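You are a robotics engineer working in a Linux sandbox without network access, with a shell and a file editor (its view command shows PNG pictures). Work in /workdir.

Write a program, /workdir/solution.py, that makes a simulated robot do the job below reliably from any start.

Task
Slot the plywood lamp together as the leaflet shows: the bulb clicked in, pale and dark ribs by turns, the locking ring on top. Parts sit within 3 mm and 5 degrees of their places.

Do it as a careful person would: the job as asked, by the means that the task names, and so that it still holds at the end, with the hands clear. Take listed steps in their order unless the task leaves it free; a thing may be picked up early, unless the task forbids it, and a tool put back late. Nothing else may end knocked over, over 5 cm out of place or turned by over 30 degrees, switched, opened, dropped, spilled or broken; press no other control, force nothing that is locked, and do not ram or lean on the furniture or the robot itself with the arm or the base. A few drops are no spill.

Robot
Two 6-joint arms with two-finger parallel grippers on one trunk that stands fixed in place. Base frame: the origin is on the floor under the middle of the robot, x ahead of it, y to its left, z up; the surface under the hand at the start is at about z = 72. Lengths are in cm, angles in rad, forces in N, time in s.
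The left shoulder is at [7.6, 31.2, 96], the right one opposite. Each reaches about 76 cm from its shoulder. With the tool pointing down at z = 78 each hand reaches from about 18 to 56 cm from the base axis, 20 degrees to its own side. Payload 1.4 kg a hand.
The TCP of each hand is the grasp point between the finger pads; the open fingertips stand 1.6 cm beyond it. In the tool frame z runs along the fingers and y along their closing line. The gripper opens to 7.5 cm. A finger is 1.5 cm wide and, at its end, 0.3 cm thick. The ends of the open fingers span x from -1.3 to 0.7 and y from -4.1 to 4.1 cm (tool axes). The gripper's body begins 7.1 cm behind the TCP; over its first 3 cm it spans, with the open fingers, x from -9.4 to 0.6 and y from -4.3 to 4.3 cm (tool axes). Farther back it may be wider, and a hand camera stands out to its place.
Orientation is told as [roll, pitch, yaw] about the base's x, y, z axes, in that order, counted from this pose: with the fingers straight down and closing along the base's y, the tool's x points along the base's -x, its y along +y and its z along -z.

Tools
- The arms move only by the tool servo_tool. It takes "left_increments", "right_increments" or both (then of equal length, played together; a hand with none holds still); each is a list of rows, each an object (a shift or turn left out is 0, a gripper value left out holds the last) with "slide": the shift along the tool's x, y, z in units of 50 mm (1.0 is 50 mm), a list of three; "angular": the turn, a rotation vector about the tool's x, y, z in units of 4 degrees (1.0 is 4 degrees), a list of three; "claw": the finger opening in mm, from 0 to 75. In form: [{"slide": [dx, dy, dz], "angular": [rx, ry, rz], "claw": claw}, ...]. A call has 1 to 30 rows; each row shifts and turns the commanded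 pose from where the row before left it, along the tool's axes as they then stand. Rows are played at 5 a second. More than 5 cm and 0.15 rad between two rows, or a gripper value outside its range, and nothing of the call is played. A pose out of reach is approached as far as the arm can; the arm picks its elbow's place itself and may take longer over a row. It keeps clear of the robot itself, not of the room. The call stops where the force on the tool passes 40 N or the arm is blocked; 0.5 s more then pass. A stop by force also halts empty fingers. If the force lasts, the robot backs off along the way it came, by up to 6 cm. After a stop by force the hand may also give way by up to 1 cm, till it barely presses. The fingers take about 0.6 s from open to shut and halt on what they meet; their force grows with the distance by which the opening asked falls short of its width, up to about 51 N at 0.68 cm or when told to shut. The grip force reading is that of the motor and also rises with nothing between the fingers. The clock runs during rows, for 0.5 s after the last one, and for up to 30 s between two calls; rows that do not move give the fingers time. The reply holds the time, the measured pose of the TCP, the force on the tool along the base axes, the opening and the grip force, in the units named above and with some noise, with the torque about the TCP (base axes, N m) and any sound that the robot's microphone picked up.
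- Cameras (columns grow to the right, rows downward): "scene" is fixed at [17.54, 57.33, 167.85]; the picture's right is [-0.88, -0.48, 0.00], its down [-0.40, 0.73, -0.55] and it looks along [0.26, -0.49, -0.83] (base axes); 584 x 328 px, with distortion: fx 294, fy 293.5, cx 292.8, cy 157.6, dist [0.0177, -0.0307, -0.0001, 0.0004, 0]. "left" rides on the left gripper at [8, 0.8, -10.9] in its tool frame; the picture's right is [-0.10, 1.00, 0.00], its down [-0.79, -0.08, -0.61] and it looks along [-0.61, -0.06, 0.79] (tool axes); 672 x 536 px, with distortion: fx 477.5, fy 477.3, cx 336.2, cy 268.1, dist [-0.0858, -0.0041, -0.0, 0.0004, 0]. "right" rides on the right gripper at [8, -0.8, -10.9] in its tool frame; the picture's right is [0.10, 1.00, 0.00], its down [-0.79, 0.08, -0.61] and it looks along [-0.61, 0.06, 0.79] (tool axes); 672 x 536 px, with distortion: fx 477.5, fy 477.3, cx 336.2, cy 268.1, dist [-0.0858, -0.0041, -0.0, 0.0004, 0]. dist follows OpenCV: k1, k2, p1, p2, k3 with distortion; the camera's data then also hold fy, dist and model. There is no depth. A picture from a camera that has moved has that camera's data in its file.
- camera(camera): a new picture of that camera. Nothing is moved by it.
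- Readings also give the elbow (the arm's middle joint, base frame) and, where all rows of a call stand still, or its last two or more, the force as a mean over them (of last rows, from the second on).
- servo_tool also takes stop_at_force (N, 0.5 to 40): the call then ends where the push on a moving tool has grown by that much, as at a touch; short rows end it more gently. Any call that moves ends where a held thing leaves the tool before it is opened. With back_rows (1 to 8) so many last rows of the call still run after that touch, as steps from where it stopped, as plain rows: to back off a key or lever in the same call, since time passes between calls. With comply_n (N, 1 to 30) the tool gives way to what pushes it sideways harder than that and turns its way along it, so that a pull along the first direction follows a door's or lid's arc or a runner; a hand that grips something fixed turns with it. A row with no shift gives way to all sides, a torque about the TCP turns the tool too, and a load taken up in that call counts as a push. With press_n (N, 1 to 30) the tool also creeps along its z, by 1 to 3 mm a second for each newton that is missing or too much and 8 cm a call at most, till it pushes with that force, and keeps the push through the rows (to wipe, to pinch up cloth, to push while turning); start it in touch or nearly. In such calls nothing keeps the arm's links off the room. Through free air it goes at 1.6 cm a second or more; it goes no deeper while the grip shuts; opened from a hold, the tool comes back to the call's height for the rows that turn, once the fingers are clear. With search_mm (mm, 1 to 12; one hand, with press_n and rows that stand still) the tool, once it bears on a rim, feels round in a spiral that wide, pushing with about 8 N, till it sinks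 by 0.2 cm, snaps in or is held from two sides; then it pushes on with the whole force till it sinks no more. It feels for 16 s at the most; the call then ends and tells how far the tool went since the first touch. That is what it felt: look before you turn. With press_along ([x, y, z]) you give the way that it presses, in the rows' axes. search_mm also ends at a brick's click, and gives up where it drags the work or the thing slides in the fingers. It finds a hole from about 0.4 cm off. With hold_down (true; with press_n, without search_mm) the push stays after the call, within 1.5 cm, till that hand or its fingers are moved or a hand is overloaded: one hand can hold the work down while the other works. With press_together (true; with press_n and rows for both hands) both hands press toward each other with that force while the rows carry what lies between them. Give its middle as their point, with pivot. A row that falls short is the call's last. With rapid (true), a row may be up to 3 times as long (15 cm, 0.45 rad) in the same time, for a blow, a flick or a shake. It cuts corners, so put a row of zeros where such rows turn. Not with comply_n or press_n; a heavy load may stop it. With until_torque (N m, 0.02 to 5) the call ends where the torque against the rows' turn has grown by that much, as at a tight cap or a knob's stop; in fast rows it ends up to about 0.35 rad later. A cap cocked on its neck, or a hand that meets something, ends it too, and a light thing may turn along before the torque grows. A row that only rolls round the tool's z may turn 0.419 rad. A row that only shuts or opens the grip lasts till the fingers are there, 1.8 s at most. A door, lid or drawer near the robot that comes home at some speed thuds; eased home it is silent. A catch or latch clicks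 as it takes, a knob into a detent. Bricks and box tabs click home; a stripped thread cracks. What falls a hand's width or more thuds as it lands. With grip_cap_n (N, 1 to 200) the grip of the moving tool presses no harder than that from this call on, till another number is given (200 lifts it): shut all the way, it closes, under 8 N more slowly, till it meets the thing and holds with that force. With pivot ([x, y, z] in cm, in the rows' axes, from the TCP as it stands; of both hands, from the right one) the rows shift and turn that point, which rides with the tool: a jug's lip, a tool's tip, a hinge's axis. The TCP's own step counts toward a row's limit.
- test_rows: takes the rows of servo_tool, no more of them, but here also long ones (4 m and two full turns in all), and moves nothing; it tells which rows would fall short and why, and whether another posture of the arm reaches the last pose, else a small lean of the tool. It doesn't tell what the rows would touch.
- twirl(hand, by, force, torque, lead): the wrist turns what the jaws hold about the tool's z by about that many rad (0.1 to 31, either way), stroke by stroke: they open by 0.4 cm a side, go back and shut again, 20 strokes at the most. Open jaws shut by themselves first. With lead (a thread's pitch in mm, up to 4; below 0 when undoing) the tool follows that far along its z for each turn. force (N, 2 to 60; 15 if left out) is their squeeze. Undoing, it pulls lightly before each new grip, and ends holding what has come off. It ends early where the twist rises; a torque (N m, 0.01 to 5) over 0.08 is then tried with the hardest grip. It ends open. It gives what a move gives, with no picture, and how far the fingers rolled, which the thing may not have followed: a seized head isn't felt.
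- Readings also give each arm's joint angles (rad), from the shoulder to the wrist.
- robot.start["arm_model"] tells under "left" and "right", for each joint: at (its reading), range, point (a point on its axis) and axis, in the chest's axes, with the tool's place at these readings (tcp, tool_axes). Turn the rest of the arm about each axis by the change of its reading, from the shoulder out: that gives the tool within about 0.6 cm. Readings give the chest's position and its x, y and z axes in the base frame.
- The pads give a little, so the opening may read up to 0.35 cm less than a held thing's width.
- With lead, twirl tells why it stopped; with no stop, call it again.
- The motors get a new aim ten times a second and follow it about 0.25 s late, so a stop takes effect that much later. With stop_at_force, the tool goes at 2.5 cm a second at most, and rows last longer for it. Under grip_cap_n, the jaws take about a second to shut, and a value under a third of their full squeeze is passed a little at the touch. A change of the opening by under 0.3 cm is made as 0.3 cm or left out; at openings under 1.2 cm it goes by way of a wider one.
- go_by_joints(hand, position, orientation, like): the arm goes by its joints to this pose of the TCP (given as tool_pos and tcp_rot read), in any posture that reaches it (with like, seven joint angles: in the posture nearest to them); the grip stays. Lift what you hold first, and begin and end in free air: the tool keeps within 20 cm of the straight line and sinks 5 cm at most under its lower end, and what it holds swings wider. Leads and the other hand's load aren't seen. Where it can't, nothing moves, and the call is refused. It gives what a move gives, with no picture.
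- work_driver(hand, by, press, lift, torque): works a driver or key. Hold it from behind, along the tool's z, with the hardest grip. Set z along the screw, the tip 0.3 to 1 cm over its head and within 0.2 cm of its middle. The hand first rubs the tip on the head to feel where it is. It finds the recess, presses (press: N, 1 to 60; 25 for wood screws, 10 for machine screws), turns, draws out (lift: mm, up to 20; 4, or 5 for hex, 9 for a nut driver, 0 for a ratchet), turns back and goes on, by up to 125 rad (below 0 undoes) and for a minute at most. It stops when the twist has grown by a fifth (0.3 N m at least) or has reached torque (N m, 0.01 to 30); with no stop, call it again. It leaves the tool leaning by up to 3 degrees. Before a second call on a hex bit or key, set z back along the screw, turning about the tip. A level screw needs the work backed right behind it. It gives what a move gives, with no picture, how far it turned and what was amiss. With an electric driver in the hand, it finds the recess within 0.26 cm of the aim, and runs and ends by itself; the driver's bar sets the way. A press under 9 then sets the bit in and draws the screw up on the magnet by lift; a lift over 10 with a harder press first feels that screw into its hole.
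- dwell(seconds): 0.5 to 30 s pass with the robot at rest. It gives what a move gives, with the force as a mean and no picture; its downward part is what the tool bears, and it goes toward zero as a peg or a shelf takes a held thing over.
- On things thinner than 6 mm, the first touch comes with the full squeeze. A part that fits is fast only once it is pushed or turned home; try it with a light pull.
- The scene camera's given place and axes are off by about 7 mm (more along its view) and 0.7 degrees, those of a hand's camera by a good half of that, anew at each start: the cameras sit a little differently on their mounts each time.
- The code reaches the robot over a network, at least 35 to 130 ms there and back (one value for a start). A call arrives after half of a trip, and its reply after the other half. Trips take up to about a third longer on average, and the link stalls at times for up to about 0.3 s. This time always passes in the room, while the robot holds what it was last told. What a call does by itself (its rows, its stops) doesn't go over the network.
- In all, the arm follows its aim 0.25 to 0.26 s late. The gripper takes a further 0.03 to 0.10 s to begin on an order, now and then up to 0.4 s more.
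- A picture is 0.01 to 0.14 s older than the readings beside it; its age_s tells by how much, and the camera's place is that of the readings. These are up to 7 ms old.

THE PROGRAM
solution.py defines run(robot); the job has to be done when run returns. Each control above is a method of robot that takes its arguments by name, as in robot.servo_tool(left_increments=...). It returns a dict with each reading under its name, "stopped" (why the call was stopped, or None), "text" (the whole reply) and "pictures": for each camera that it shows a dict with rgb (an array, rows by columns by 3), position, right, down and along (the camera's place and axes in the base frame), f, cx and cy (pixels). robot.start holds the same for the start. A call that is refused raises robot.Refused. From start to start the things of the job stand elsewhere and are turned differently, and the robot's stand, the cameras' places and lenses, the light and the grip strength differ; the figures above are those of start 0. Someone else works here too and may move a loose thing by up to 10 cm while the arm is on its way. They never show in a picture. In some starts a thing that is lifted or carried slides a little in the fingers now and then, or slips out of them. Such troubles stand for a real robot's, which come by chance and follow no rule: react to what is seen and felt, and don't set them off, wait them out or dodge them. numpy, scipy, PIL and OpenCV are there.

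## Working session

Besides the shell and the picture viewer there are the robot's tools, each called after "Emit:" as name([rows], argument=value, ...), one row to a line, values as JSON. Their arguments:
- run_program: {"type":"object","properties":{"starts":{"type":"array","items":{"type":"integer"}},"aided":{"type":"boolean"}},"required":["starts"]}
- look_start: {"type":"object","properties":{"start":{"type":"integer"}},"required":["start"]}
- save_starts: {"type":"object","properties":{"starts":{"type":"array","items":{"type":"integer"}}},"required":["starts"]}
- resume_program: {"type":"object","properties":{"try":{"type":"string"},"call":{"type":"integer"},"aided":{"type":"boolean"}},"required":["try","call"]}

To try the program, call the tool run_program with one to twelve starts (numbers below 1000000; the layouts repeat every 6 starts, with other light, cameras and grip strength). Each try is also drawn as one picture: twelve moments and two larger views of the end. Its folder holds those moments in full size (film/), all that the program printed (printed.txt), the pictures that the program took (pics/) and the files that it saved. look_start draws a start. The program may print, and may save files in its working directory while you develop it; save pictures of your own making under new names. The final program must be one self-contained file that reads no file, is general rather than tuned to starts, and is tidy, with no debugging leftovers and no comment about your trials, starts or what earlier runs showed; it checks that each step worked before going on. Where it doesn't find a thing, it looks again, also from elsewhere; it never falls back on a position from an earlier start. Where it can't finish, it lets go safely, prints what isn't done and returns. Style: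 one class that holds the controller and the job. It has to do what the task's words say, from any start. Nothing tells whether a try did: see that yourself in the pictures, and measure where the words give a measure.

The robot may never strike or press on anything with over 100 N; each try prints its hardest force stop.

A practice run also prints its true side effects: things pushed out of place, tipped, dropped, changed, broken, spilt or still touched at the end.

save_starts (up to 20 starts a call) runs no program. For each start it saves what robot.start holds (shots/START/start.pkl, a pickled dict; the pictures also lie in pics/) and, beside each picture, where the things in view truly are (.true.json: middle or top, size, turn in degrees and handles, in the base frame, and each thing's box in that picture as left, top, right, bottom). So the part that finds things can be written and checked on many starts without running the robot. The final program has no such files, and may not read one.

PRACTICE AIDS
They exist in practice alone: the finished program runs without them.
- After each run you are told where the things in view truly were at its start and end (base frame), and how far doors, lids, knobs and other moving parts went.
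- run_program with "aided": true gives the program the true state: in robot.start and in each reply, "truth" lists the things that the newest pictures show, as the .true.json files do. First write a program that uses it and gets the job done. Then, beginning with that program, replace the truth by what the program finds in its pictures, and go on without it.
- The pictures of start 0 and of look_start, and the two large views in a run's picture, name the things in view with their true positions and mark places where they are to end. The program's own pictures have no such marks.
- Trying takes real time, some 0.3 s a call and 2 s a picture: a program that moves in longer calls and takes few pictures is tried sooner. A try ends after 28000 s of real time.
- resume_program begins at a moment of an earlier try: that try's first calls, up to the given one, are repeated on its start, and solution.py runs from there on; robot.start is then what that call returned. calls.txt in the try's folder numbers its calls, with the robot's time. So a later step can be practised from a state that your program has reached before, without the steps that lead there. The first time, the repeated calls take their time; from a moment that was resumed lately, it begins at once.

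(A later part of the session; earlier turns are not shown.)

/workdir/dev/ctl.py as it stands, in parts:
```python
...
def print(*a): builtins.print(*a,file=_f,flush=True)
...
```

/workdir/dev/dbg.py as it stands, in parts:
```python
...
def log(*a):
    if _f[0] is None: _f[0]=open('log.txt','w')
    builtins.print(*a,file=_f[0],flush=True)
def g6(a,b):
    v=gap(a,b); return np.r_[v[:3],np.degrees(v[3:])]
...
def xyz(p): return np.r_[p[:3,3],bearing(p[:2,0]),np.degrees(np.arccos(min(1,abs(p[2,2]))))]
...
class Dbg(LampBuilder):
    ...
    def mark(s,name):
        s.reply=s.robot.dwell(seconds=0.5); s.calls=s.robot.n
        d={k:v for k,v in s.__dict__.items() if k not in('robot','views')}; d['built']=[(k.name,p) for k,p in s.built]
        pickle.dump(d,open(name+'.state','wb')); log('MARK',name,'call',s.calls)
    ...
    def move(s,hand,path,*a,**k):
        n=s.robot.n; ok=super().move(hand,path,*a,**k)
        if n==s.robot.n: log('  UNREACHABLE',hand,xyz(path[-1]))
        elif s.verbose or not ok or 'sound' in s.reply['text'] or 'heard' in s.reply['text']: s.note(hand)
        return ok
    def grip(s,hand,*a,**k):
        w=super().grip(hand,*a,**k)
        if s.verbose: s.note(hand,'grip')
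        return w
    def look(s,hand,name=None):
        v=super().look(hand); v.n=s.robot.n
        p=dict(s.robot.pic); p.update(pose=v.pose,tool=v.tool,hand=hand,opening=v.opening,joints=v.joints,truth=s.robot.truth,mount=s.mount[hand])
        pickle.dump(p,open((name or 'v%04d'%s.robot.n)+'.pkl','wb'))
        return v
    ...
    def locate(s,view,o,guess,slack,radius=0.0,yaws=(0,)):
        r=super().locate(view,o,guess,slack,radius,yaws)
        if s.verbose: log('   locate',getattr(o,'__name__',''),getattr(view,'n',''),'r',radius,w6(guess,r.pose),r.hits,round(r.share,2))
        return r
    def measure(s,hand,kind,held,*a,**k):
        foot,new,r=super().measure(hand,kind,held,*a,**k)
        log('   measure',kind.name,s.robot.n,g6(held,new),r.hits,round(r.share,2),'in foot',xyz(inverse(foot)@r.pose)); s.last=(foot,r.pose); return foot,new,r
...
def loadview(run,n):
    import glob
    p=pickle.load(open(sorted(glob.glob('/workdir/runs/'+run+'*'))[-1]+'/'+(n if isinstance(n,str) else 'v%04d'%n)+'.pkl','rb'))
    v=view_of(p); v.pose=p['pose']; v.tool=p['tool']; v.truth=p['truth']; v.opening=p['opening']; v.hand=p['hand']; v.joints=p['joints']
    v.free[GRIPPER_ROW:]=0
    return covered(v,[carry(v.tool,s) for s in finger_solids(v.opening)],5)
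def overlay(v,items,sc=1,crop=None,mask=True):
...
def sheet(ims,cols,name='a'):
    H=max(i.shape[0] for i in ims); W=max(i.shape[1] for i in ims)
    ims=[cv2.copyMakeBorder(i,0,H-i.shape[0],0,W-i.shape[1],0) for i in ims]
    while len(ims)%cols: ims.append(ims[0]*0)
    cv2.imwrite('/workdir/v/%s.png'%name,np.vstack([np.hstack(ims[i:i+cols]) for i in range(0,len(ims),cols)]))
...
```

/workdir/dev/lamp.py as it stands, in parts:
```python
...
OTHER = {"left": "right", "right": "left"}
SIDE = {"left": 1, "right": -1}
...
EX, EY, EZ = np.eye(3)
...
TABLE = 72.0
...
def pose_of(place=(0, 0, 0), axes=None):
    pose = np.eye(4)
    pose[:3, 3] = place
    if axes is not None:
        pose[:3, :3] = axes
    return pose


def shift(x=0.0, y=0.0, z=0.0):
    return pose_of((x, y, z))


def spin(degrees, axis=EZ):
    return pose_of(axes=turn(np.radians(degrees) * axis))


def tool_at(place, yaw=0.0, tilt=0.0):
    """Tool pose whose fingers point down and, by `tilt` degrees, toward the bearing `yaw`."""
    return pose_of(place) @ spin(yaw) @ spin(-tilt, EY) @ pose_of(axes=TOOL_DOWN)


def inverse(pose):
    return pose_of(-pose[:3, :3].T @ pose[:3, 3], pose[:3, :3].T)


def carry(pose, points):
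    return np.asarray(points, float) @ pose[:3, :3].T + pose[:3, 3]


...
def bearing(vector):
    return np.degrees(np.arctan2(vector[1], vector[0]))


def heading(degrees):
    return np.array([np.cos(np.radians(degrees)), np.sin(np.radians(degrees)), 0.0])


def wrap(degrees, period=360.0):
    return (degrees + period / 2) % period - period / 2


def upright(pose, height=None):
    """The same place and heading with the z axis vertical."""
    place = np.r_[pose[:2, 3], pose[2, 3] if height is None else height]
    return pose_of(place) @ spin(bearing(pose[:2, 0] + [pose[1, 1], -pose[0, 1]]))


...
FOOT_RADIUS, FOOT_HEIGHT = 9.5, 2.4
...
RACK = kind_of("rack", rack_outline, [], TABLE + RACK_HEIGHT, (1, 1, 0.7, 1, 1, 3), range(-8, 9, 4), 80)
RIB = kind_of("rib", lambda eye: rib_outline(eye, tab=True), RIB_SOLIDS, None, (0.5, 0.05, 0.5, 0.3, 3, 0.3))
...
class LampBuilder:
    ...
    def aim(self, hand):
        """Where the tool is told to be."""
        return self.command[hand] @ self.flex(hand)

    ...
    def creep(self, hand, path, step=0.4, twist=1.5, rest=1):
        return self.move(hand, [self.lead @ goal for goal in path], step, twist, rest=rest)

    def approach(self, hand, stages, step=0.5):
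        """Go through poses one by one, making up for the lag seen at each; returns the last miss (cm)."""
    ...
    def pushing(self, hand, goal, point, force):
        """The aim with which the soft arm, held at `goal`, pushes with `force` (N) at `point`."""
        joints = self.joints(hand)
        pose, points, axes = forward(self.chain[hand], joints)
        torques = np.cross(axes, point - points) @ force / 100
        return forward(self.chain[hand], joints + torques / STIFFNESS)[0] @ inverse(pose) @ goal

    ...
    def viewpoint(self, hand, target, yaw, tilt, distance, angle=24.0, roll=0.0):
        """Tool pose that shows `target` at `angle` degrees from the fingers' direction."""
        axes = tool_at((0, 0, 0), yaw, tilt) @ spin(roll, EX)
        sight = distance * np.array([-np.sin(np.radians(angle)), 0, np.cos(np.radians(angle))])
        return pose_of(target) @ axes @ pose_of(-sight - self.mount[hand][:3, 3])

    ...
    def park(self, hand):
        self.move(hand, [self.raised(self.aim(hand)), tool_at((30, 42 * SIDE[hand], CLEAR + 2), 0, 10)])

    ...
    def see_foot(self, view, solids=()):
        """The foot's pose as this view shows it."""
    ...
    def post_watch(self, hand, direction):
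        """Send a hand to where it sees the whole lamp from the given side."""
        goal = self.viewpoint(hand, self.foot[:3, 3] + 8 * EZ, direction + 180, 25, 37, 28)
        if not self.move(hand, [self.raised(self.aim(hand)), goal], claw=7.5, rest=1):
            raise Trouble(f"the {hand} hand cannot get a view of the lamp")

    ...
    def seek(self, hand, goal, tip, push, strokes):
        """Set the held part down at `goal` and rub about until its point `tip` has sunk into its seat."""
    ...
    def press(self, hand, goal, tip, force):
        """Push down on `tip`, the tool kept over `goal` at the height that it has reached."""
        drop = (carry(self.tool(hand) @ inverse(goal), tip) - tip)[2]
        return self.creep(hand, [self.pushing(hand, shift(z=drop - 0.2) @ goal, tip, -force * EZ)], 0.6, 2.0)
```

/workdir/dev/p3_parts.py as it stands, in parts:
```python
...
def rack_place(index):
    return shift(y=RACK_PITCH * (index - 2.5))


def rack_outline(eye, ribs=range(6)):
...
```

```bash
cd /workdir && head -8 runs/014_start0/log.txt | cut -c1-300
```

```text
  147  l at [30.01 42.06 96.99] lag [ 0.01  0.06 -0.01 -0.1  -0.27 -0.09] F [-3.2, -3.0, -3.0] w 7.51  
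  148  l at [35.93 18.05 95.02] lag [-0.07  0.05  0.02 -0.25 -0.31  0.18] F [1.4, 0.4, 0.8] w 7.51  
left 40 -2 left hand would fall short: row 18, 19, 20, 21, 22, 23, 24, 25, 26, 27, 28, 29, 30 (row 18: the arm would meet the robot's body; short by 0.5 cm and 0.0 rad; no clear posture reaches the last pose from here)
left 40 2 left hand would fall short: row 18, 19, 20, 21, 22, 23, 24, 25, 26, 27, 28, 29, 30 (row 18: the arm would meet the robot's body; short by 0.5 cm and 0.0 rad; no clear posture reaches the last pose from here)
left 40 6 left hand would fall short: row 18, 19, 20, 21, 22, 23, 24, 25, 26, 27, 28, 29, 30 (row 18: the arm would meet the robot's body; short by 0.6 cm and 0.0 rad; no clear posture reaches the last pose from here)
left 40 10 left hand would fall short: row 18, 19, 20, 21, 22, 23, 24, 25, 26, 27, 28, 29, 30 (row 18: the arm would meet the robot's body; short by 0.6 cm and 0.0 rad; no clear posture reaches the last pose from here)
left 40 14 left hand would fall short: row 18, 19, 20, 21, 22, 23, 24, 25, 26, 27, 28, 29, 30 (row 18: the arm would meet the robot's body; short by 0.6 cm and 0.0 rad; no clear posture reaches the last pose from here)
left 40 18 left hand would fall short: row 18, 19, 20, 21, 22, 23, 24, 25, 26, 27, 28, 29, 30 (row 18: the arm would meet the robot's body; short by 0.5 cm and 0.0 rad; no clear posture reaches the last pose from here)
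```

```bash
cd /workdir && grep -E "^(left|right)" runs/014_start0/log.txt | sed -E 's/ hand would fall short.*\(row/ row/' | cut -c1-90
```

```text
left 40 -2 left row 18: the arm would meet the robot's body; short by 0.5 cm and 0.0 rad; 
left 40 2 left row 18: the arm would meet the robot's body; short by 0.5 cm and 0.0 rad; n
left 40 6 left row 18: the arm would meet the robot's body; short by 0.6 cm and 0.0 rad; n
left 40 10 left row 18: the arm would meet the robot's body; short by 0.6 cm and 0.0 rad; 
left 40 14 left row 18: the arm would meet the robot's body; short by 0.6 cm and 0.0 rad; 
left 40 18 left row 18: the arm would meet the robot's body; short by 0.5 cm and 0.0 rad; 
left 25 -2 left row 15: the arm would meet the robot's body; short by 0.7 cm and 0.0 rad; 
left 25 2 left row 15: the arm would meet the robot's body; short by 0.7 cm and 0.0 rad; n
left 25 6 left row 15: the arm would meet the robot's body; short by 0.7 cm and 0.0 rad; n
left 25 10 left row 15: the arm would meet the robot's body; short by 0.7 cm and 0.0 rad; 
left 25 14 left row 15: the arm would meet the robot's body; short by 0.8 cm and 0.0 rad; 
left 25 18 left row 15: the arm would meet the robot's body; short by 0.8 cm and 0.0 rad; 
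left 10 -2 left row 13: the arm would meet the robot's body; short by 0.7 cm and 0.0 rad; 
left 10 2 left row 13: the arm would meet the robot's body; short by 0.7 cm and 0.0 rad; n
left 10 6 left row 13: the arm would meet the robot's body; short by 0.6 cm and 0.0 rad; n
left 10 10 left row 13: the arm would meet the robot's body; short by 0.6 cm and 0.0 rad; 
left 10 14 left row 13: the arm would meet the robot's body; short by 0.6 cm and 0.0 rad; 
left 10 18 left row 13: the arm would meet the robot's body; short by 0.6 cm and 0.0 rad; 
right 40 -2 right row 18: the arm would meet the robot's body; short by 0.3 cm and 0.0 rad
right 40 2 right row 18: the arm would meet the robot's body; short by 0.4 cm and 0.0 rad;
right 40 6 right row 18: the arm would meet the robot's body; short by 0.4 cm and 0.0 rad;
right 40 10 right row 18: the arm would meet the robot's body; short by 0.4 cm and 0.0 rad
right 40 14 right row 18: the arm would meet the robot's body; short by 0.5 cm and 0.0 rad
right 40 18 right row 18: the arm would meet the robot's body; short by 0.5 cm and 0.0 rad
right 25 -2 right row 15: the arm would meet the robot's body; short by 0.5 cm and 0.0 rad
right 25 2 right row 15: the arm would meet the robot's body; short by 0.5 cm and 0.0 rad;
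right 25 6 right row 15: the arm would meet the robot's body; short by 0.6 cm and 0.0 rad;
right 25 10 right row 15: the arm would meet the robot's body; short by 0.6 cm and 0.0 rad
right 25 14 right row 15: the arm would meet the robot's body; short by 0.7 cm and 0.0 rad
right 25 18 right row 15: the arm would meet the robot's body; short by 0.7 cm and 0.0 rad
right 10 -2 right row 13: the arm would meet the robot's body; short by 0.5 cm and 0.0 rad
right 10 2 right row 13: the arm would meet the robot's body; short by 0.5 cm and 0.0 rad;
right 10 6 right row 13: the arm would meet the robot's body; short by 0.4 cm and 0.0 rad;
right 10 10 right row 13: the arm would meet the robot's body; short by 0.4 cm and 0.0 rad
right 10 14 right row 13: the arm would meet the robot's body; short by 0.5 cm and 0.0 rad
right 10 18 right row 13: the arm would meet the robot's body; short by 0.6 cm and 0.0 rad
```

```bash
cd /workdir
cat > dev/ribs.py <<'E'
from dbg import *
RIB_GRIP = tool_at((9.3, 0, 6.0), 180, 45)
class R(Dbg):
    def take_rib(self, hand, ribs):
        place, rack = rack_place(ribs[0]), self.racks[hand]
        outline = lambda eye: rack_outline(eye, ribs)
        goal = self.viewpoint(hand, carry(rack @ place, [8, 0, 6]), bearing(rack[:2, 0]) + 180, 45, 28, 28)
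        self.move(hand, [goal], claw=7.5, rest=1)
        rack = self.locate(self.look(hand), outline, rack, RACK.slack, 1.5).pose
        self.move(hand, [rack @ place @ RIB_GRIP @ shift(z=-5)], claw=1.8, rest=1)
        rack = self.locate(self.look(hand), outline, rack, RACK.slack).pose
        grasp = rack @ place @ RIB_GRIP
        self.approach(hand, [grasp @ shift(z=-2.5), grasp], 1.0)
        rack = self.locate(self.look(hand), outline, rack, RACK.slack).pose
        self.approach(hand, [rack @ place @ RIB_GRIP] * 2)
        log('   before grip', g6(rack @ place @ RIB_GRIP, self.tool(hand)))
        w = self.grip(hand, 0)
        self.racks[hand] = rack
        log('   after grip', g6(rack @ place @ RIB_GRIP, self.tool(hand)))
        held = inverse(self.tool(hand)) @ rack @ place
        tool = self.tool(hand)
        self.creep(hand, [shift(z=2.6) @ tool], 0.5)
        return held

    def in_foot(self, what, foot, hand, held, slot):
        log('   >', what, g6(foot @ slot @ shift(6.9, 0, -1.5), self.tool(hand) @ held @ shift(6.9, 0, -1.5)))

    def truth_rib(self, near):
        rs = [x for x in self.robot.truth if 'rib' in x['name']]
        x = min(rs, key=lambda x: np.linalg.norm(np.array(x['centre']) - carry(near, [7.75, 0, 7.95])))
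        f = [x for x in self.robot.truth if x['name'] in ('lamp foot', 'notched wheel')]
        log('   TRUE', [(y['name'][:5], y['centre'], y['yaw'], y['tilt']) for y in [x] + f])

    def bring_rib(self, hand, held, slot):
        side = SIDE[hand]
        rib = upright(self.tool(hand) @ held, self.foot[2, 3] + 2.4) @ shift(6.3)
        first = inverse(self.foot @ slot) @ rib
        edge = carry(first, [5.2, 0, 0])
        knots = np.array([(np.hypot(*edge[:2]), bearing(edge), bearing(first[:2, 0])), (11.5, -30 * side, -20 * side),
                          (10.2, -12 * side, -8 * side), (7.7, 0, 0)])
        knots = np.vstack([np.linspace(knots[0], knots[1], 4)[:-1], knots[1:]])
        path = [self.foot @ slot @ pose_of(r * heading(a) + 2.4 * EZ) @ spin(yaw) @ shift(-5.2) @ inverse(held) for r, a, yaw in knots]
        return self.move(hand, path, 2.0, 6.0, rest=1)

    def fit_rib(self, hand, held, slot):
        cameras = [hand, OTHER[hand]]
        slack = (0.5, 0.06, 0.5, 0.4, 3, 0.5)
        foot, held, r = self.measure(hand, RIB, held, cameras, slack); self.truth_rib(r.pose)
        seat = foot @ slot @ inverse(held)
        out = (foot @ slot)[:3, 0]
        self.approach(hand, [pose_of(d * out + 2.15 * EZ) @ seat for d in (2.1, 1.7, 0.8, 0.1)], 0.5)
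        self.in_foot('hover', foot, hand, held, slot)
        foot, held, r = self.measure(hand, RIB, held, cameras, slack); self.truth_rib(r.pose)
        seat = foot @ slot @ inverse(held)
        self.in_foot('measured', foot, hand, held, slot)
        lead = self.lead
        for z in (1.9, 1.7):
            stage = shift(z=z) @ seat
            self.creep(hand, [stage]); self.lead = stage @ inverse(self.tool(hand)) @ self.lead
            self.in_foot('stage', foot, hand, held, slot)
        tip, across = carry(foot @ slot, [6.9, 0, 0]), (foot @ slot)[:3, 1]
        def strokes():
            for a in (.5, -.5, 1, -1, 1.5, -1.5, 2, -2):
                self.in_foot('seek %s' % a, foot, hand, held, slot); yield [a * across]
        ok = self.seek(hand, shift(z=1.5) @ seat, tip, 1.5, strokes())
        self.in_foot('sought %s' % ok, foot, hand, held, slot)
        if ok:
            for force in (2, 3, 5, 8):
                self.press(hand, seat, tip, force); self.in_foot('press', foot, hand, held, slot)
        foot, held, r = self.measure(hand, RIB, held, cameras, slack); self.truth_rib(r.pose)
        return ok, foot, held

    def swing(self, hand, foot, target):
        rel = inverse(foot) @ self.tool(hand)
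        turn_by = wrap(bearing(target[:2, 0]) - bearing(foot[:2, 0]))
        travel = np.r_[target[:2, 3] - foot[:2, 3], 0]
        at = lambda s: pose_of(foot[:3, 3] + s * travel) @ spin(s * turn_by) @ pose_of(axes=foot[:3, :3]) @ rel
        self.lead = np.eye(4)
        for a, b in ((0, .25), (.25, .5), (.5, .75), (.75, 1)):
            self.creep(hand, [shift(z=-.3) @ at(s) for s in np.linspace(a, b, 6)[1:]], 1, 3.5)
            log('   swing', g6(at(b) @ inverse(rel), self.tool(hand) @ inverse(rel)), self.reply[hand + '_wrist_torque'])
        self.foot = upright(self.tool(hand) @ inverse(rel), TABLE + FOOT_HEIGHT)
E
cat > solution.py <<'E'
import sys; sys.path.insert(0,'/workdir/dev')
from ribs import *
def run(robot):
    c=R(robot,'013_start0/wheeldone'); h='left'
    c.park('left'); c.post_watch('right',-125)
    c.see_foot(c.look('right'))
    ribs=[5,4,3,2,1,0]
    held=c.take_rib(h,ribs)
    th=180-np.degrees(np.arccos((c.foot[0,3]-18.1)/28.2)); j=int((th-bearing(c.foot[:2,0]))//30); slot=spin(30*j); log('theta',th,j,xyz(c.foot@slot))
    c.bring_rib(h,held,slot)
    c.held=held; c.slot=slot; c.mark('rib1')
    ok,foot,held=c.fit_rib(h,held,slot)
    c.held=held; c.mark('rib1in')
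    if not ok: return
    target=shift(44,-3,74.4)@spin(156-60)@inverse(slot)
    c.swing(h,foot,target); c.built.append((RIB,slot))
    c.look('right','s1'); c.truth_rib(c.foot@slot); log(xyz(c.foot))
    c.move(h,[c.tool(h)],step=1); c.grip(h,1.8); c.move(h,[c.aim(h)@shift(z=-5)],step=1.5)
    c.see_foot(c.look('right','s2')); c.truth_rib(c.foot@slot); log(xyz(c.foot))
    c.mark('rib1done')
E
```

```text
(no output)
```

Emit:
resume_program(try="013_start0", call=146, aided=true)

```text
start 0: the program ran to its end; ended at 275 s after 48 calls; force stops 0; side effects: none; picture: runs/015_start0/film.png
truly, at the start (base frame, cm): lamp foot middle [43.8, -4.6, 73.2], turned -92.0 degrees; diffuser tube middle [62.9, -6.5, 80.0], turned -101.0 degrees; notched wheel middle [36.1, -30.0, 73.7], turned -76.0 degrees; pale rib middle [56.8, 34.2, 81.9], turned 167.0 degrees; pale rib middle [56.0, 30.7, 81.9], turned 167.0 degrees; pale rib middle [55.1, 27.2, 81.9], turned 167.0 degrees; pale rib middle [54.3, 23.7, 81.9], turned 167.0 degrees; pale rib middle [53.5, 20.2, 81.9], turned 167.0 degrees; pale rib middle [52.7, 16.7, 81.9], turned 167.0 degrees; dark rib middle [51.6, -22.4, 81.9], turned -172.0 degrees; dark rib middle [52.1, -25.9, 81.9], turned -172.0 degrees; dark rib middle [52.7, -29.5, 81.9], turned -172.0 degrees; dark rib middle [53.2, -33.1, 81.9], turned -172.0 degrees; dark rib middle [53.7, -36.6, 81.9], turned -172.0 degrees; dark rib middle [54.2, -40.2, 81.9], turned -172.0 degrees; locking ring middle [34.5, 20.8, 73.3], turned -83.0 degrees
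truly, at the end (base frame, cm): lamp foot middle [46.0, -3.1, 73.2], turned -138.0 degrees; diffuser tube middle [45.9, -3.1, 81.0], turned -126.0 degrees; notched wheel middle [45.9, -3.1, 89.9], turned -79.0 degrees; pale rib middle [56.8, 34.2, 81.9], turned 166.0 degrees; pale rib middle [55.9, 30.7, 81.9], turned 166.0 degrees; pale rib middle [55.0, 27.2, 81.9], turned 166.0 degrees; pale rib middle [54.2, 23.7, 81.9], turned 166.0 degrees; pale rib middle [53.4, 20.6, 82.0], turned 166.0 degrees; pale rib middle [44.4, 4.5, 82.4], turned 101.0 degrees; dark rib middle [51.6, -22.4, 81.9], turned -172.0 degrees; dark rib middle [52.1, -25.9, 81.9], turned -172.0 degrees; dark rib middle [52.7, -29.5, 81.9], turned -172.0 degrees; dark rib middle [53.2, -33.1, 81.9], turned -172.0 degrees; dark rib middle [53.7, -36.6, 81.9], turned -172.0 degrees; dark rib middle [54.2, -40.2, 81.9], turned -172.0 degrees; locking ring middle [34.5, 20.8, 73.3], turned -83.0 degrees
```

```bash
cd /workdir && cut -c1-220 runs/015_start0/log.txt
```

```text
  147  l at [30.01 42.06 96.99] lag [ 0.01  0.06 -0.01 -0.1  -0.27 -0.09] F [-3.2, -3.0, -3.0] w 7.51  
  148  r at [ 32.64 -18.93  97.99] lag [ 0.01 -0.27 -0.12 -0.25  0.35 -0.48] F [-0.3, 1.4, 0.0] w 7.51  
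   locate <lambda> 149 r 1.2 [ 0.02  0.07 -0.09 -0.05  0.15  0.3 ] 210 1.0
  150  l at [39.24 20.3  85.69] lag [ 0.06  0.3   0.06 -0.24 -0.21 -0.2 ] F [-0.3, 1.4, 0.3] w 7.51  
   locate <lambda> 151 r 1.5 [-0.17 -0.31 -0.02 -0.29  0.13  0.09] 278 0.89
  152  l at [47.32 18.6  83.49] lag [ 0.04  0.2   0.25 -0.14 -0.29  0.11] F [-0.9, -0.4, 0.8] w 1.76  
   locate <lambda> 153 r 0.0 [ 0.05  0.13  0.02 -0.08 -0.1   0.21] 184 0.84
  154  l at [48.81 18.31 81.39] lag [-0.24  0.2  -0.08  0.1   0.24  0.03] F [-1.8, 0.6, 0.6] w 1.76  
  155  l at [50.91 17.68 79.83] lag [-0.1   0.17  0.06  0.1   0.42  0.09] F [-2.0, 0.9, -0.6] w 1.76  
   locate <lambda> 156 r 0.0 [-0.03 -0.12 -0.06 -0.04  0.02 -0.15] 133 0.83
  157  l at [50.81 17.7  79.77] lag [ 0.09  0.07  0.13  0.02 -0.01  0.22] F [1.7, -0.2, 0.0] w 1.76  
  158  l at [50.61 17.58 79.62] lag [-0.02  0.01  0.11  0.13  0.08  0.29] F [1.4, -0.4, -0.2] w 1.76  
   before grip [ 0.08 -0.08 -0.06 -0.12  0.11  0.02]
  159 grip l at [50.62 17.62 79.6 ] lag [-0.01  0.06  0.09  0.04  0.04 -0.08] F [-0.1, 0.7, 0.6] w 0.32  
   after grip [ 0.09 -0.03 -0.04  0.21  0.06  0.22]
  160  l at [50.43 17.69 81.53] lag [-0.21  0.07 -0.55  0.25  0.55 -0.03] F [1.6, -0.5, -1.8] w 0.32  
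theta 153.5969840214065 5 [ 43.36  -4.25  74.4  148.42   0.  ]
  161  l at [33.21  2.05 82.81] lag [-0.    0.1   0.05 -0.35 -0.18 -0.06] F [-0.3, 0.9, 0.1] w 0.32  
MARK rib1 call 162
   locate <lambda> 163 r 1.2 [-0.04  0.04 -0.06 -0.15  0.2   0.04] 194 0.99
   locate <lambda> 164 r 1.2 [ 0.04 -0.03 -0.12 -0.04  0.13 -0.05] 201 1.0
   measure rib 164 [-0.02 -0.02 -0.01  0.05 -0.02  0.22] 106 0.62 in foot [ -2.1    1.27   2.55 150.12   0.39]
   TRUE [('pale ', [35.1, 0.9, 84.9], 147.0, 0), ('lamp ', [43.8, -4.6, 73.2], -92.0, 0), ('notch', [43.7, -4.7, 89.9], -32.0, 0)]
  165  l at [33.35  1.96 82.39] lag [-0.18  0.14 -0.09  0.16  0.09  0.22] F [-0.4, 0.7, 1.1] w 0.32  
  166  l at [33.91  1.54 82.61] lag [-0.12  0.08  0.04  0.02  0.01  0.17] F [-1.4, 0.2, -0.2] w 0.32  
  167  l at [34.58  1.19 82.45] lag [-0.18  0.15  0.02 -0.13 -0.03  0.18] F [-0.6, 0.6, 0.9] w 0.32  
  168  l at [35.23  0.78 82.38] lag [-0.17  0.16 -0.07 -0.25 -0.08  0.18] F [-0.6, 1.0, 0.8] w 0.32  
   > hover [0.09 0.   2.06 0.09 0.1  0.  ]
   locate <lambda> 169 r 1.2 [ 0.1   0.13 -0.04 -0.23  0.22  0.22] 195 0.99
   locate <lambda> 170 r 1.2 [-0.11 -0.14 -0.1  -0.06  0.16 -0.18] 175 0.99
   measure rib 170 [-0.09  0.03  0.03  0.15  0.19 -0.35] 100 0.52 in foot [ -0.16  -0.14   2.07 149.49   0.3 ]
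   TRUE [('pale ', [37.0, -0.5, 84.5], 147.0, 0), ('lamp ', [43.8, -4.6, 73.2], -92.0, 0), ('notch', [43.7, -4.7, 89.9], -32.0, 0)]
   > measured [ 0.06  0.14  2.04  0.16  0.26 -0.52]
  171  l at [35.38  0.69 82.25] lag [-0.13  0.05 -0.06 -0.14  0.   -0.09] F [-0.8, 0.1, 0.2] w 0.32  
   > stage [-0.07  0.11  1.9  -0.04 -0.15 -0.27]
  172  l at [35.36  0.67 82.26] lag [-0.13 -0.09  0.15 -0.19  0.11 -0.35] F [0.8, -2.0, -1.0] w 0.32  
   > stage [-0.06  0.16  1.91  0.1  -0.07 -0.26]
  173  l at [35.33  0.86 81.53] lag [ 0.37 -0.54  0.72 -1.55 -1.15 -0.11] F [0.6, -1.2, 0.3] w 0.32  
   > seek 0.5 [ 0.04 -0.01  1.19  0.16  0.08  0.17]
  174  l at [35.24  0.71 81.51] lag [ 0.47 -0.29  0.62 -0.99 -1.26  0.28] F [0.7, -1.3, -0.5] w 0.32  
   > seek -0.5 [ 0.05  0.19  1.16  0.29 -0.01  0.05]
  175  l at [35.39  0.95 81.42] lag [ 0.21 -0.84  0.69 -2.22 -0.88 -0.37] F [0.0, -0.1, 0.3] w 0.32  
   > seek 1 [ 0.04 -0.12  1.08  0.2   0.09  0.42]
  176  l at [35.17  0.61 81.4 ] lag [ 0.61  0.01  0.42 -0.55 -1.5   0.69] F [0.9, 0.6, -0.2] w 0.32  
   > seek -1 [ 0.05  0.33  1.05  0.44  0.07 -0.05]
  177  l at [35.44  0.99 81.3 ] lag [ 0.06 -1.2   0.64 -2.85 -0.43 -1.08] F [0.0, -0.2, 0.8] w 0.32  
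   > seek 1.5 [ 0.04 -0.16  0.95  0.31 -0.09  0.23]
   > sought True [ 0.04 -0.16  0.95  0.31 -0.09  0.23]
  178  l at [35.32  0.85 80.69] lag [ 0.53 -0.72  0.72 -2.07 -1.33 -0.24] F [0.5, -0.7, 0.4] w 0.32  
   > press [ 0.07  0.03  0.34  0.39 -0.07  0.04]
  179  l at [35.28  0.84 80.26] lag [ 0.86 -1.07  1.36 -2.92 -2.16 -0.15] F [-0.3, 0.0, 4.7] w 0.32  
   > press [ 0.09  0.06 -0.09  0.46 -0.06  0.07]
  180  l at [35.3   0.91 80.18] lag [ 1.62 -1.71  2.58 -4.57 -4.03  0.06] F [-1.2, 0.8, 8.7] w 0.32  
   > press [ 0.08 -0.01 -0.17  0.45  0.11  0.18]
  181  l at [35.14  0.79 80.06] lag [ 2.62 -2.92  3.82 -7.11 -6.92  0.01] F [-4.0, 4.2, 10.9] w 0.32  
   > press [ 0.12  0.18 -0.26  0.4   0.45 -0.  ]
   locate <lambda> 182 r 1.2 [-0.25  0.13 -0.41  0.06  0.49 -0.04] 194 0.99
   locate <lambda> 183 r 1.2 [ 0.27 -0.12 -0.12 -0.05  0.13  0.01] 182 1.0
   measure rib 183 [ 0.14  0.09 -0.09 -0.25 -0.66 -0.72] 93 0.49 in foot [ -0.    -0.07   0.07 149.51   0.31]
   TRUE [('pale ', [37.2, -0.4, 82.5], 148.0, 0), ('lamp ', [43.8, -4.6, 73.2], -92.0, 0), ('notch', [43.7, -4.6, 89.9], -34.0, 0)]
MARK rib1in call 184
  185  l at [36.49  2.25 80.25] lag [-0.33 -0.56  0.47 -2.07  1.19  2.28] F [-4.7, -1.0, 4.7] w 0.38  
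   swing [ 0.03 -0.48  0.31 -2.31  0.39  2.39] [0.14, -0.07, 0.75]
  186  l at [38.56  4.14 80.2 ] lag [-0.13 -0.26  0.42 -1.2   0.52  1.85] F [-3.1, -0.7, 1.4] w 0.34  
   swing [ 0.22 -0.11  0.26 -1.27 -0.24  1.94] [-0.06, -0.09, 0.54]
  187  l at [41.01  5.48 80.14] lag [ 0.17 -0.1   0.38 -0.97  0.19  2.18] F [-2.8, 0.9, 2.9] w 0.34  
   swing [ 0.46  0.32  0.22 -0.8  -0.6   2.3 ] [-0.05, 0.0, 0.52]
  188  l at [43.52  6.34 80.15] lag [ 0.37  0.04  0.39 -0.68  0.27  2.25] F [-1.4, -1.0, 0.5] w 0.34  
   swing [ 0.44  0.64  0.19 -0.54 -0.47  2.38] [-0.08, 0.0, 0.62]
   TRUE [('pale ', [44.4, 4.5, 82.5], 101.0, 0), ('lamp ', [46.0, -3.1, 73.2], -138.0, 0), ('notch', [45.9, -3.1, 89.9], -79.0, 0)]
[ 44.78  -2.98  74.4  -51.62   0.  ]
  190  l at [43.56  6.37 80.19] lag [ 0.03  0.03  0.05 -0.1   0.4   0.95] F [-0.5, -0.8, 1.1] w 0.34  
  191 grip l at [43.5   6.43 80.15] lag [-0.03  0.09  0.    0.06  0.25  0.42] F [-1.0, 1.1, -0.4] w 1.84  
  192  l at [42.96  9.94 83.27] lag [-0.07  0.05 -0.36  0.09  0.31 -0.14] F [2.4, -1.4, -2.0] w 1.84  
   locate <lambda> 193 r 1.2 [ 0.75  0.27 -0.11 -0.02  0.12  3.93] 190 1.0
   TRUE [('pale ', [44.4, 4.5, 82.4], 101.0, 0), ('lamp ', [46.0, -3.1, 73.2], -138.0, 0), ('notch', [45.9, -3.1, 89.9], -79.0, 0)]
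[ 45.53  -2.71  74.4  -47.69   0.  ]
MARK rib1done call 194
```

```bash
cd /workdir; cat > /tmp/a.py <<'E'
import sys; sys.path.insert(0,'/workdir/dev')
from dbg import *
for n in (151,153,156,163,164,169,170,'s1'):
    v=loadview('015',n)
    print(n,[(x['centre'],x['yaw'],x['tilt']) for x in v.truth if x['name']=='pale rib'][-3:])
ims=[]
for n in (156,163,164,169,170,183):
    v=loadview('015',n); ims.append(overlay(v,[],mask=False))
sheet(ims,3)
E
python3 /tmp/a.py
```

```text
151 [([54.3, 23.7, 81.9], 167.0, 0), ([53.5, 20.2, 81.9], 167.0, 0), ([52.7, 16.7, 81.9], 167.0, 0)]
153 [([54.3, 23.7, 81.9], 167.0, 0), ([53.5, 20.2, 81.9], 167.0, 0), ([52.7, 16.7, 81.9], 167.0, 0)]
156 [([54.3, 23.7, 81.9], 167.0, 0), ([53.5, 20.2, 82.0], 167.0, 0), ([52.7, 16.7, 81.9], 167.0, 0)]
163 [([54.2, 23.7, 81.9], 166.0, 0), ([53.4, 20.6, 82.0], 166.0, 2), ([35.1, 0.9, 84.9], 147.0, 0)]
164 [([54.2, 23.7, 81.9], 166.0, 0), ([53.4, 20.6, 82.0], 166.0, 2), ([35.1, 0.9, 84.9], 147.0, 0)]
169 [([54.2, 23.7, 81.9], 166.0, 0), ([53.4, 20.6, 82.0], 166.0, 2), ([37.0, -0.5, 84.5], 147.0, 0)]
170 [([54.2, 23.7, 81.9], 166.0, 0), ([53.4, 20.6, 82.0], 166.0, 2), ([37.0, -0.5, 84.5], 147.0, 0)]
s1 [([54.2, 23.7, 81.9], 166.0, 0), ([53.4, 20.6, 82.0], 166.0, 2), ([44.4, 4.5, 82.5], 101.0, 0)]
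```

View /workdir/v/a.png

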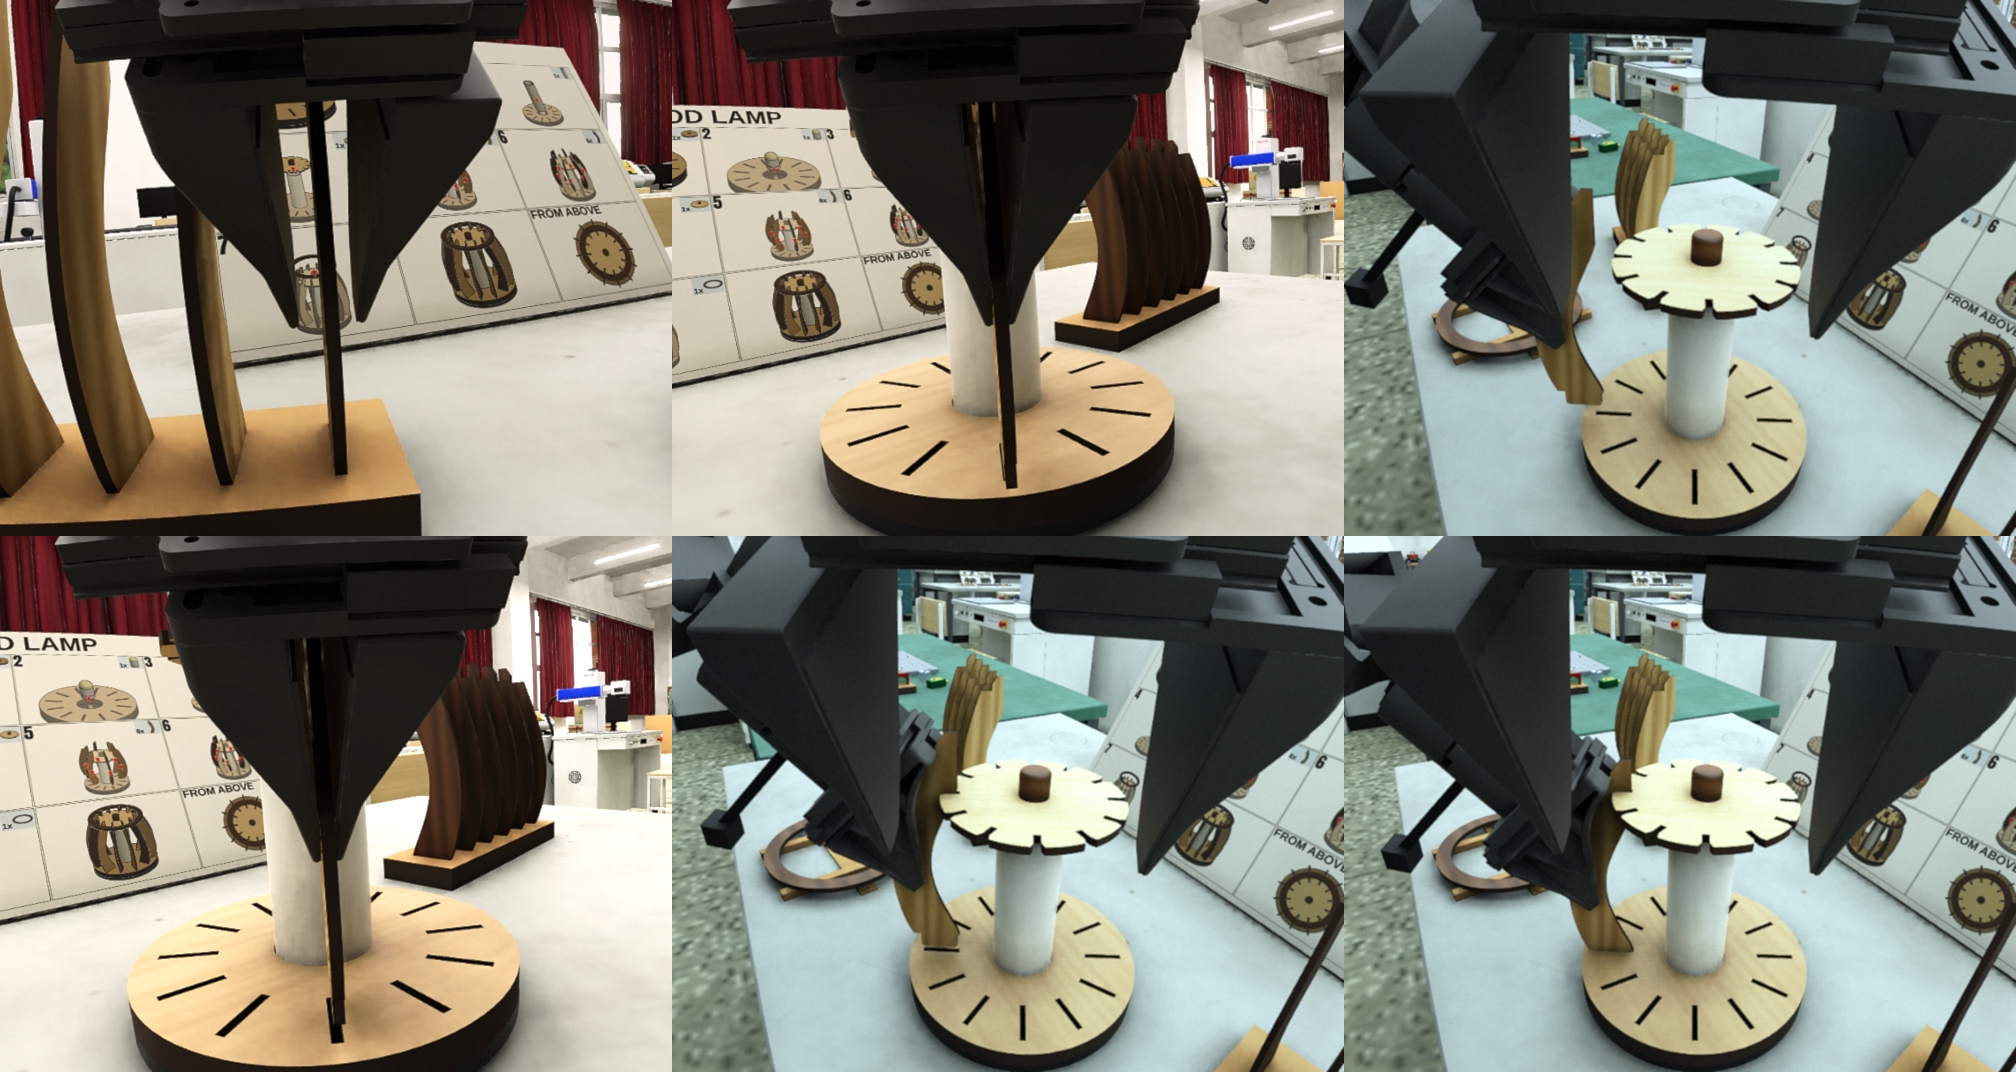

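```bash
cd /workdir && cat > solution.py <<'E'
import sys; sys.path.insert(0,'/workdir/dev')
from ribs import *
def run(robot):
    c=R(robot,'015_start0/rib1'); h='left'; held=c.held; slot=c.slot; c.verbose=False
    cameras=[h,OTHER[h]]; slack = (0.5, 0.06, 0.5, 0.4, 3, 0.5)
    foot, held, r = c.measure(h, RIB, held, cameras, slack)
    seat = foot @ slot @ inverse(held); out = (foot @ slot)[:3, 0]
    c.approach(h, [pose_of(d * out + 2.15 * EZ) @ seat for d in (2.1, 1.7, 0.8, 0.1)], 0.5)
    for dr,dl in ((0,0),(0,.1),(0,-.1),(0,.2),(0,-.2),(0,.3),(0,-.3),(.2,0),(-.2,0),(.35,0),(-.35,0),(.2,.2),(-.2,-.2)):
        log('=====',dr,dl)
        foot, held, r = c.measure(h, RIB, held, cameras, slack)
        S=foot@slot; seat = S@shift(dr,dl) @ inverse(held); tip=carry(S,[6.9,0,0]); across=S[:3,1]
        c.approach(h,[shift(z=z)@seat for z in(2.1,1.9,1.75,1.65)])
        c.in_foot('stage',foot,h,held,slot)
        goal=shift(z=1.5)@seat
        sunk=lambda: (tip - carry(c.tool(h) @ inverse(goal), tip))[2]
        def bearing_on(sway,push): return c.pushing(h, pose_of(0.15 * sway - (0.15+max(0,sunk()))* EZ) @ goal, tip, 1.2 * sway - push * EZ)
        c.creep(h,[shift(z=-.15)@goal,bearing_on(0*EZ,1.5)],.25); c.in_foot('touch',foot,h,held,slot)
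        c.creep(h,[bearing_on(0*EZ,2.2)],.25); c.in_foot('touch2 %s'%c.reply[h+'_force'],foot,h,held,slot)
        for a in (.7,-.7,1.4,-1.4,2,-2):
            if sunk()>.5: break
            c.creep(h,[bearing_on(a*across,1.5)],.3); c.in_foot('sweep %s'%a,foot,h,held,slot)
        log('RESULT',round(sunk(),2))
        c.lead=np.eye(4)
        now=c.tool(h); c.creep(h,[now,shift(z=2.6-(1.5-sunk()))@now],.4); c.in_foot('lifted',foot,h,held,slot)
    c.truth_rib(foot@slot)
E
```

```text
(no output)
```

Emit:
resume_program(try="015_start0", call=162, aided=true)

```text
start 0: the program ran to its end; ended at 510 s after 176 calls; force stops 0; side effects: sl pale5 is still touched; picture: runs/016_start0/film.png
truly, at the start (base frame, cm): lamp foot middle [43.8, -4.6, 73.2], turned -92.0 degrees; diffuser tube middle [62.9, -6.5, 80.0], turned -101.0 degrees; notched wheel middle [36.1, -30.0, 73.7], turned -76.0 degrees; pale rib middle [56.8, 34.2, 81.9], turned 167.0 degrees; pale rib middle [56.0, 30.7, 81.9], turned 167.0 degrees; pale rib middle [55.1, 27.2, 81.9], turned 167.0 degrees; pale rib middle [54.3, 23.7, 81.9], turned 167.0 degrees; pale rib middle [53.5, 20.2, 81.9], turned 167.0 degrees; pale rib middle [52.7, 16.7, 81.9], turned 167.0 degrees; dark rib middle [51.6, -22.4, 81.9], turned -172.0 degrees; dark rib middle [52.1, -25.9, 81.9], turned -172.0 degrees; dark rib middle [52.7, -29.5, 81.9], turned -172.0 degrees; dark rib middle [53.2, -33.1, 81.9], turned -172.0 degrees; dark rib middle [53.7, -36.6, 81.9], turned -172.0 degrees; dark rib middle [54.2, -40.2, 81.9], turned -172.0 degrees; locking ring middle [34.5, 20.8, 73.3], turned -83.0 degrees
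truly, at the end (base frame, cm): lamp foot middle [43.8, -4.6, 73.2], turned -92.0 degrees; diffuser tube middle [43.8, -4.3, 81.1], turned -82.0 degrees; notched wheel middle [43.9, -3.9, 90.1], turned -36.0 degrees; pale rib middle [56.8, 34.2, 81.9], turned 166.0 degrees; pale rib middle [55.9, 30.7, 81.9], turned 166.0 degrees; pale rib middle [55.0, 27.2, 81.9], turned 166.0 degrees; pale rib middle [54.2, 23.7, 81.9], turned 166.0 degrees; pale rib middle [53.4, 20.6, 82.0], turned 166.0 degrees; pale rib middle [37.6, 0.5, 84.3], turned 150.0 degrees; dark rib middle [51.6, -22.4, 81.9], turned -172.0 degrees; dark rib middle [52.1, -25.9, 81.9], turned -172.0 degrees; dark rib middle [52.7, -29.5, 81.9], turned -172.0 degrees; dark rib middle [53.2, -33.1, 81.9], turned -172.0 degrees; dark rib middle [53.7, -36.6, 81.9], turned -172.0 degrees; dark rib middle [54.2, -40.2, 81.9], turned -172.0 degrees; locking ring middle [34.5, 20.8, 73.3], turned -83.0 degrees
```

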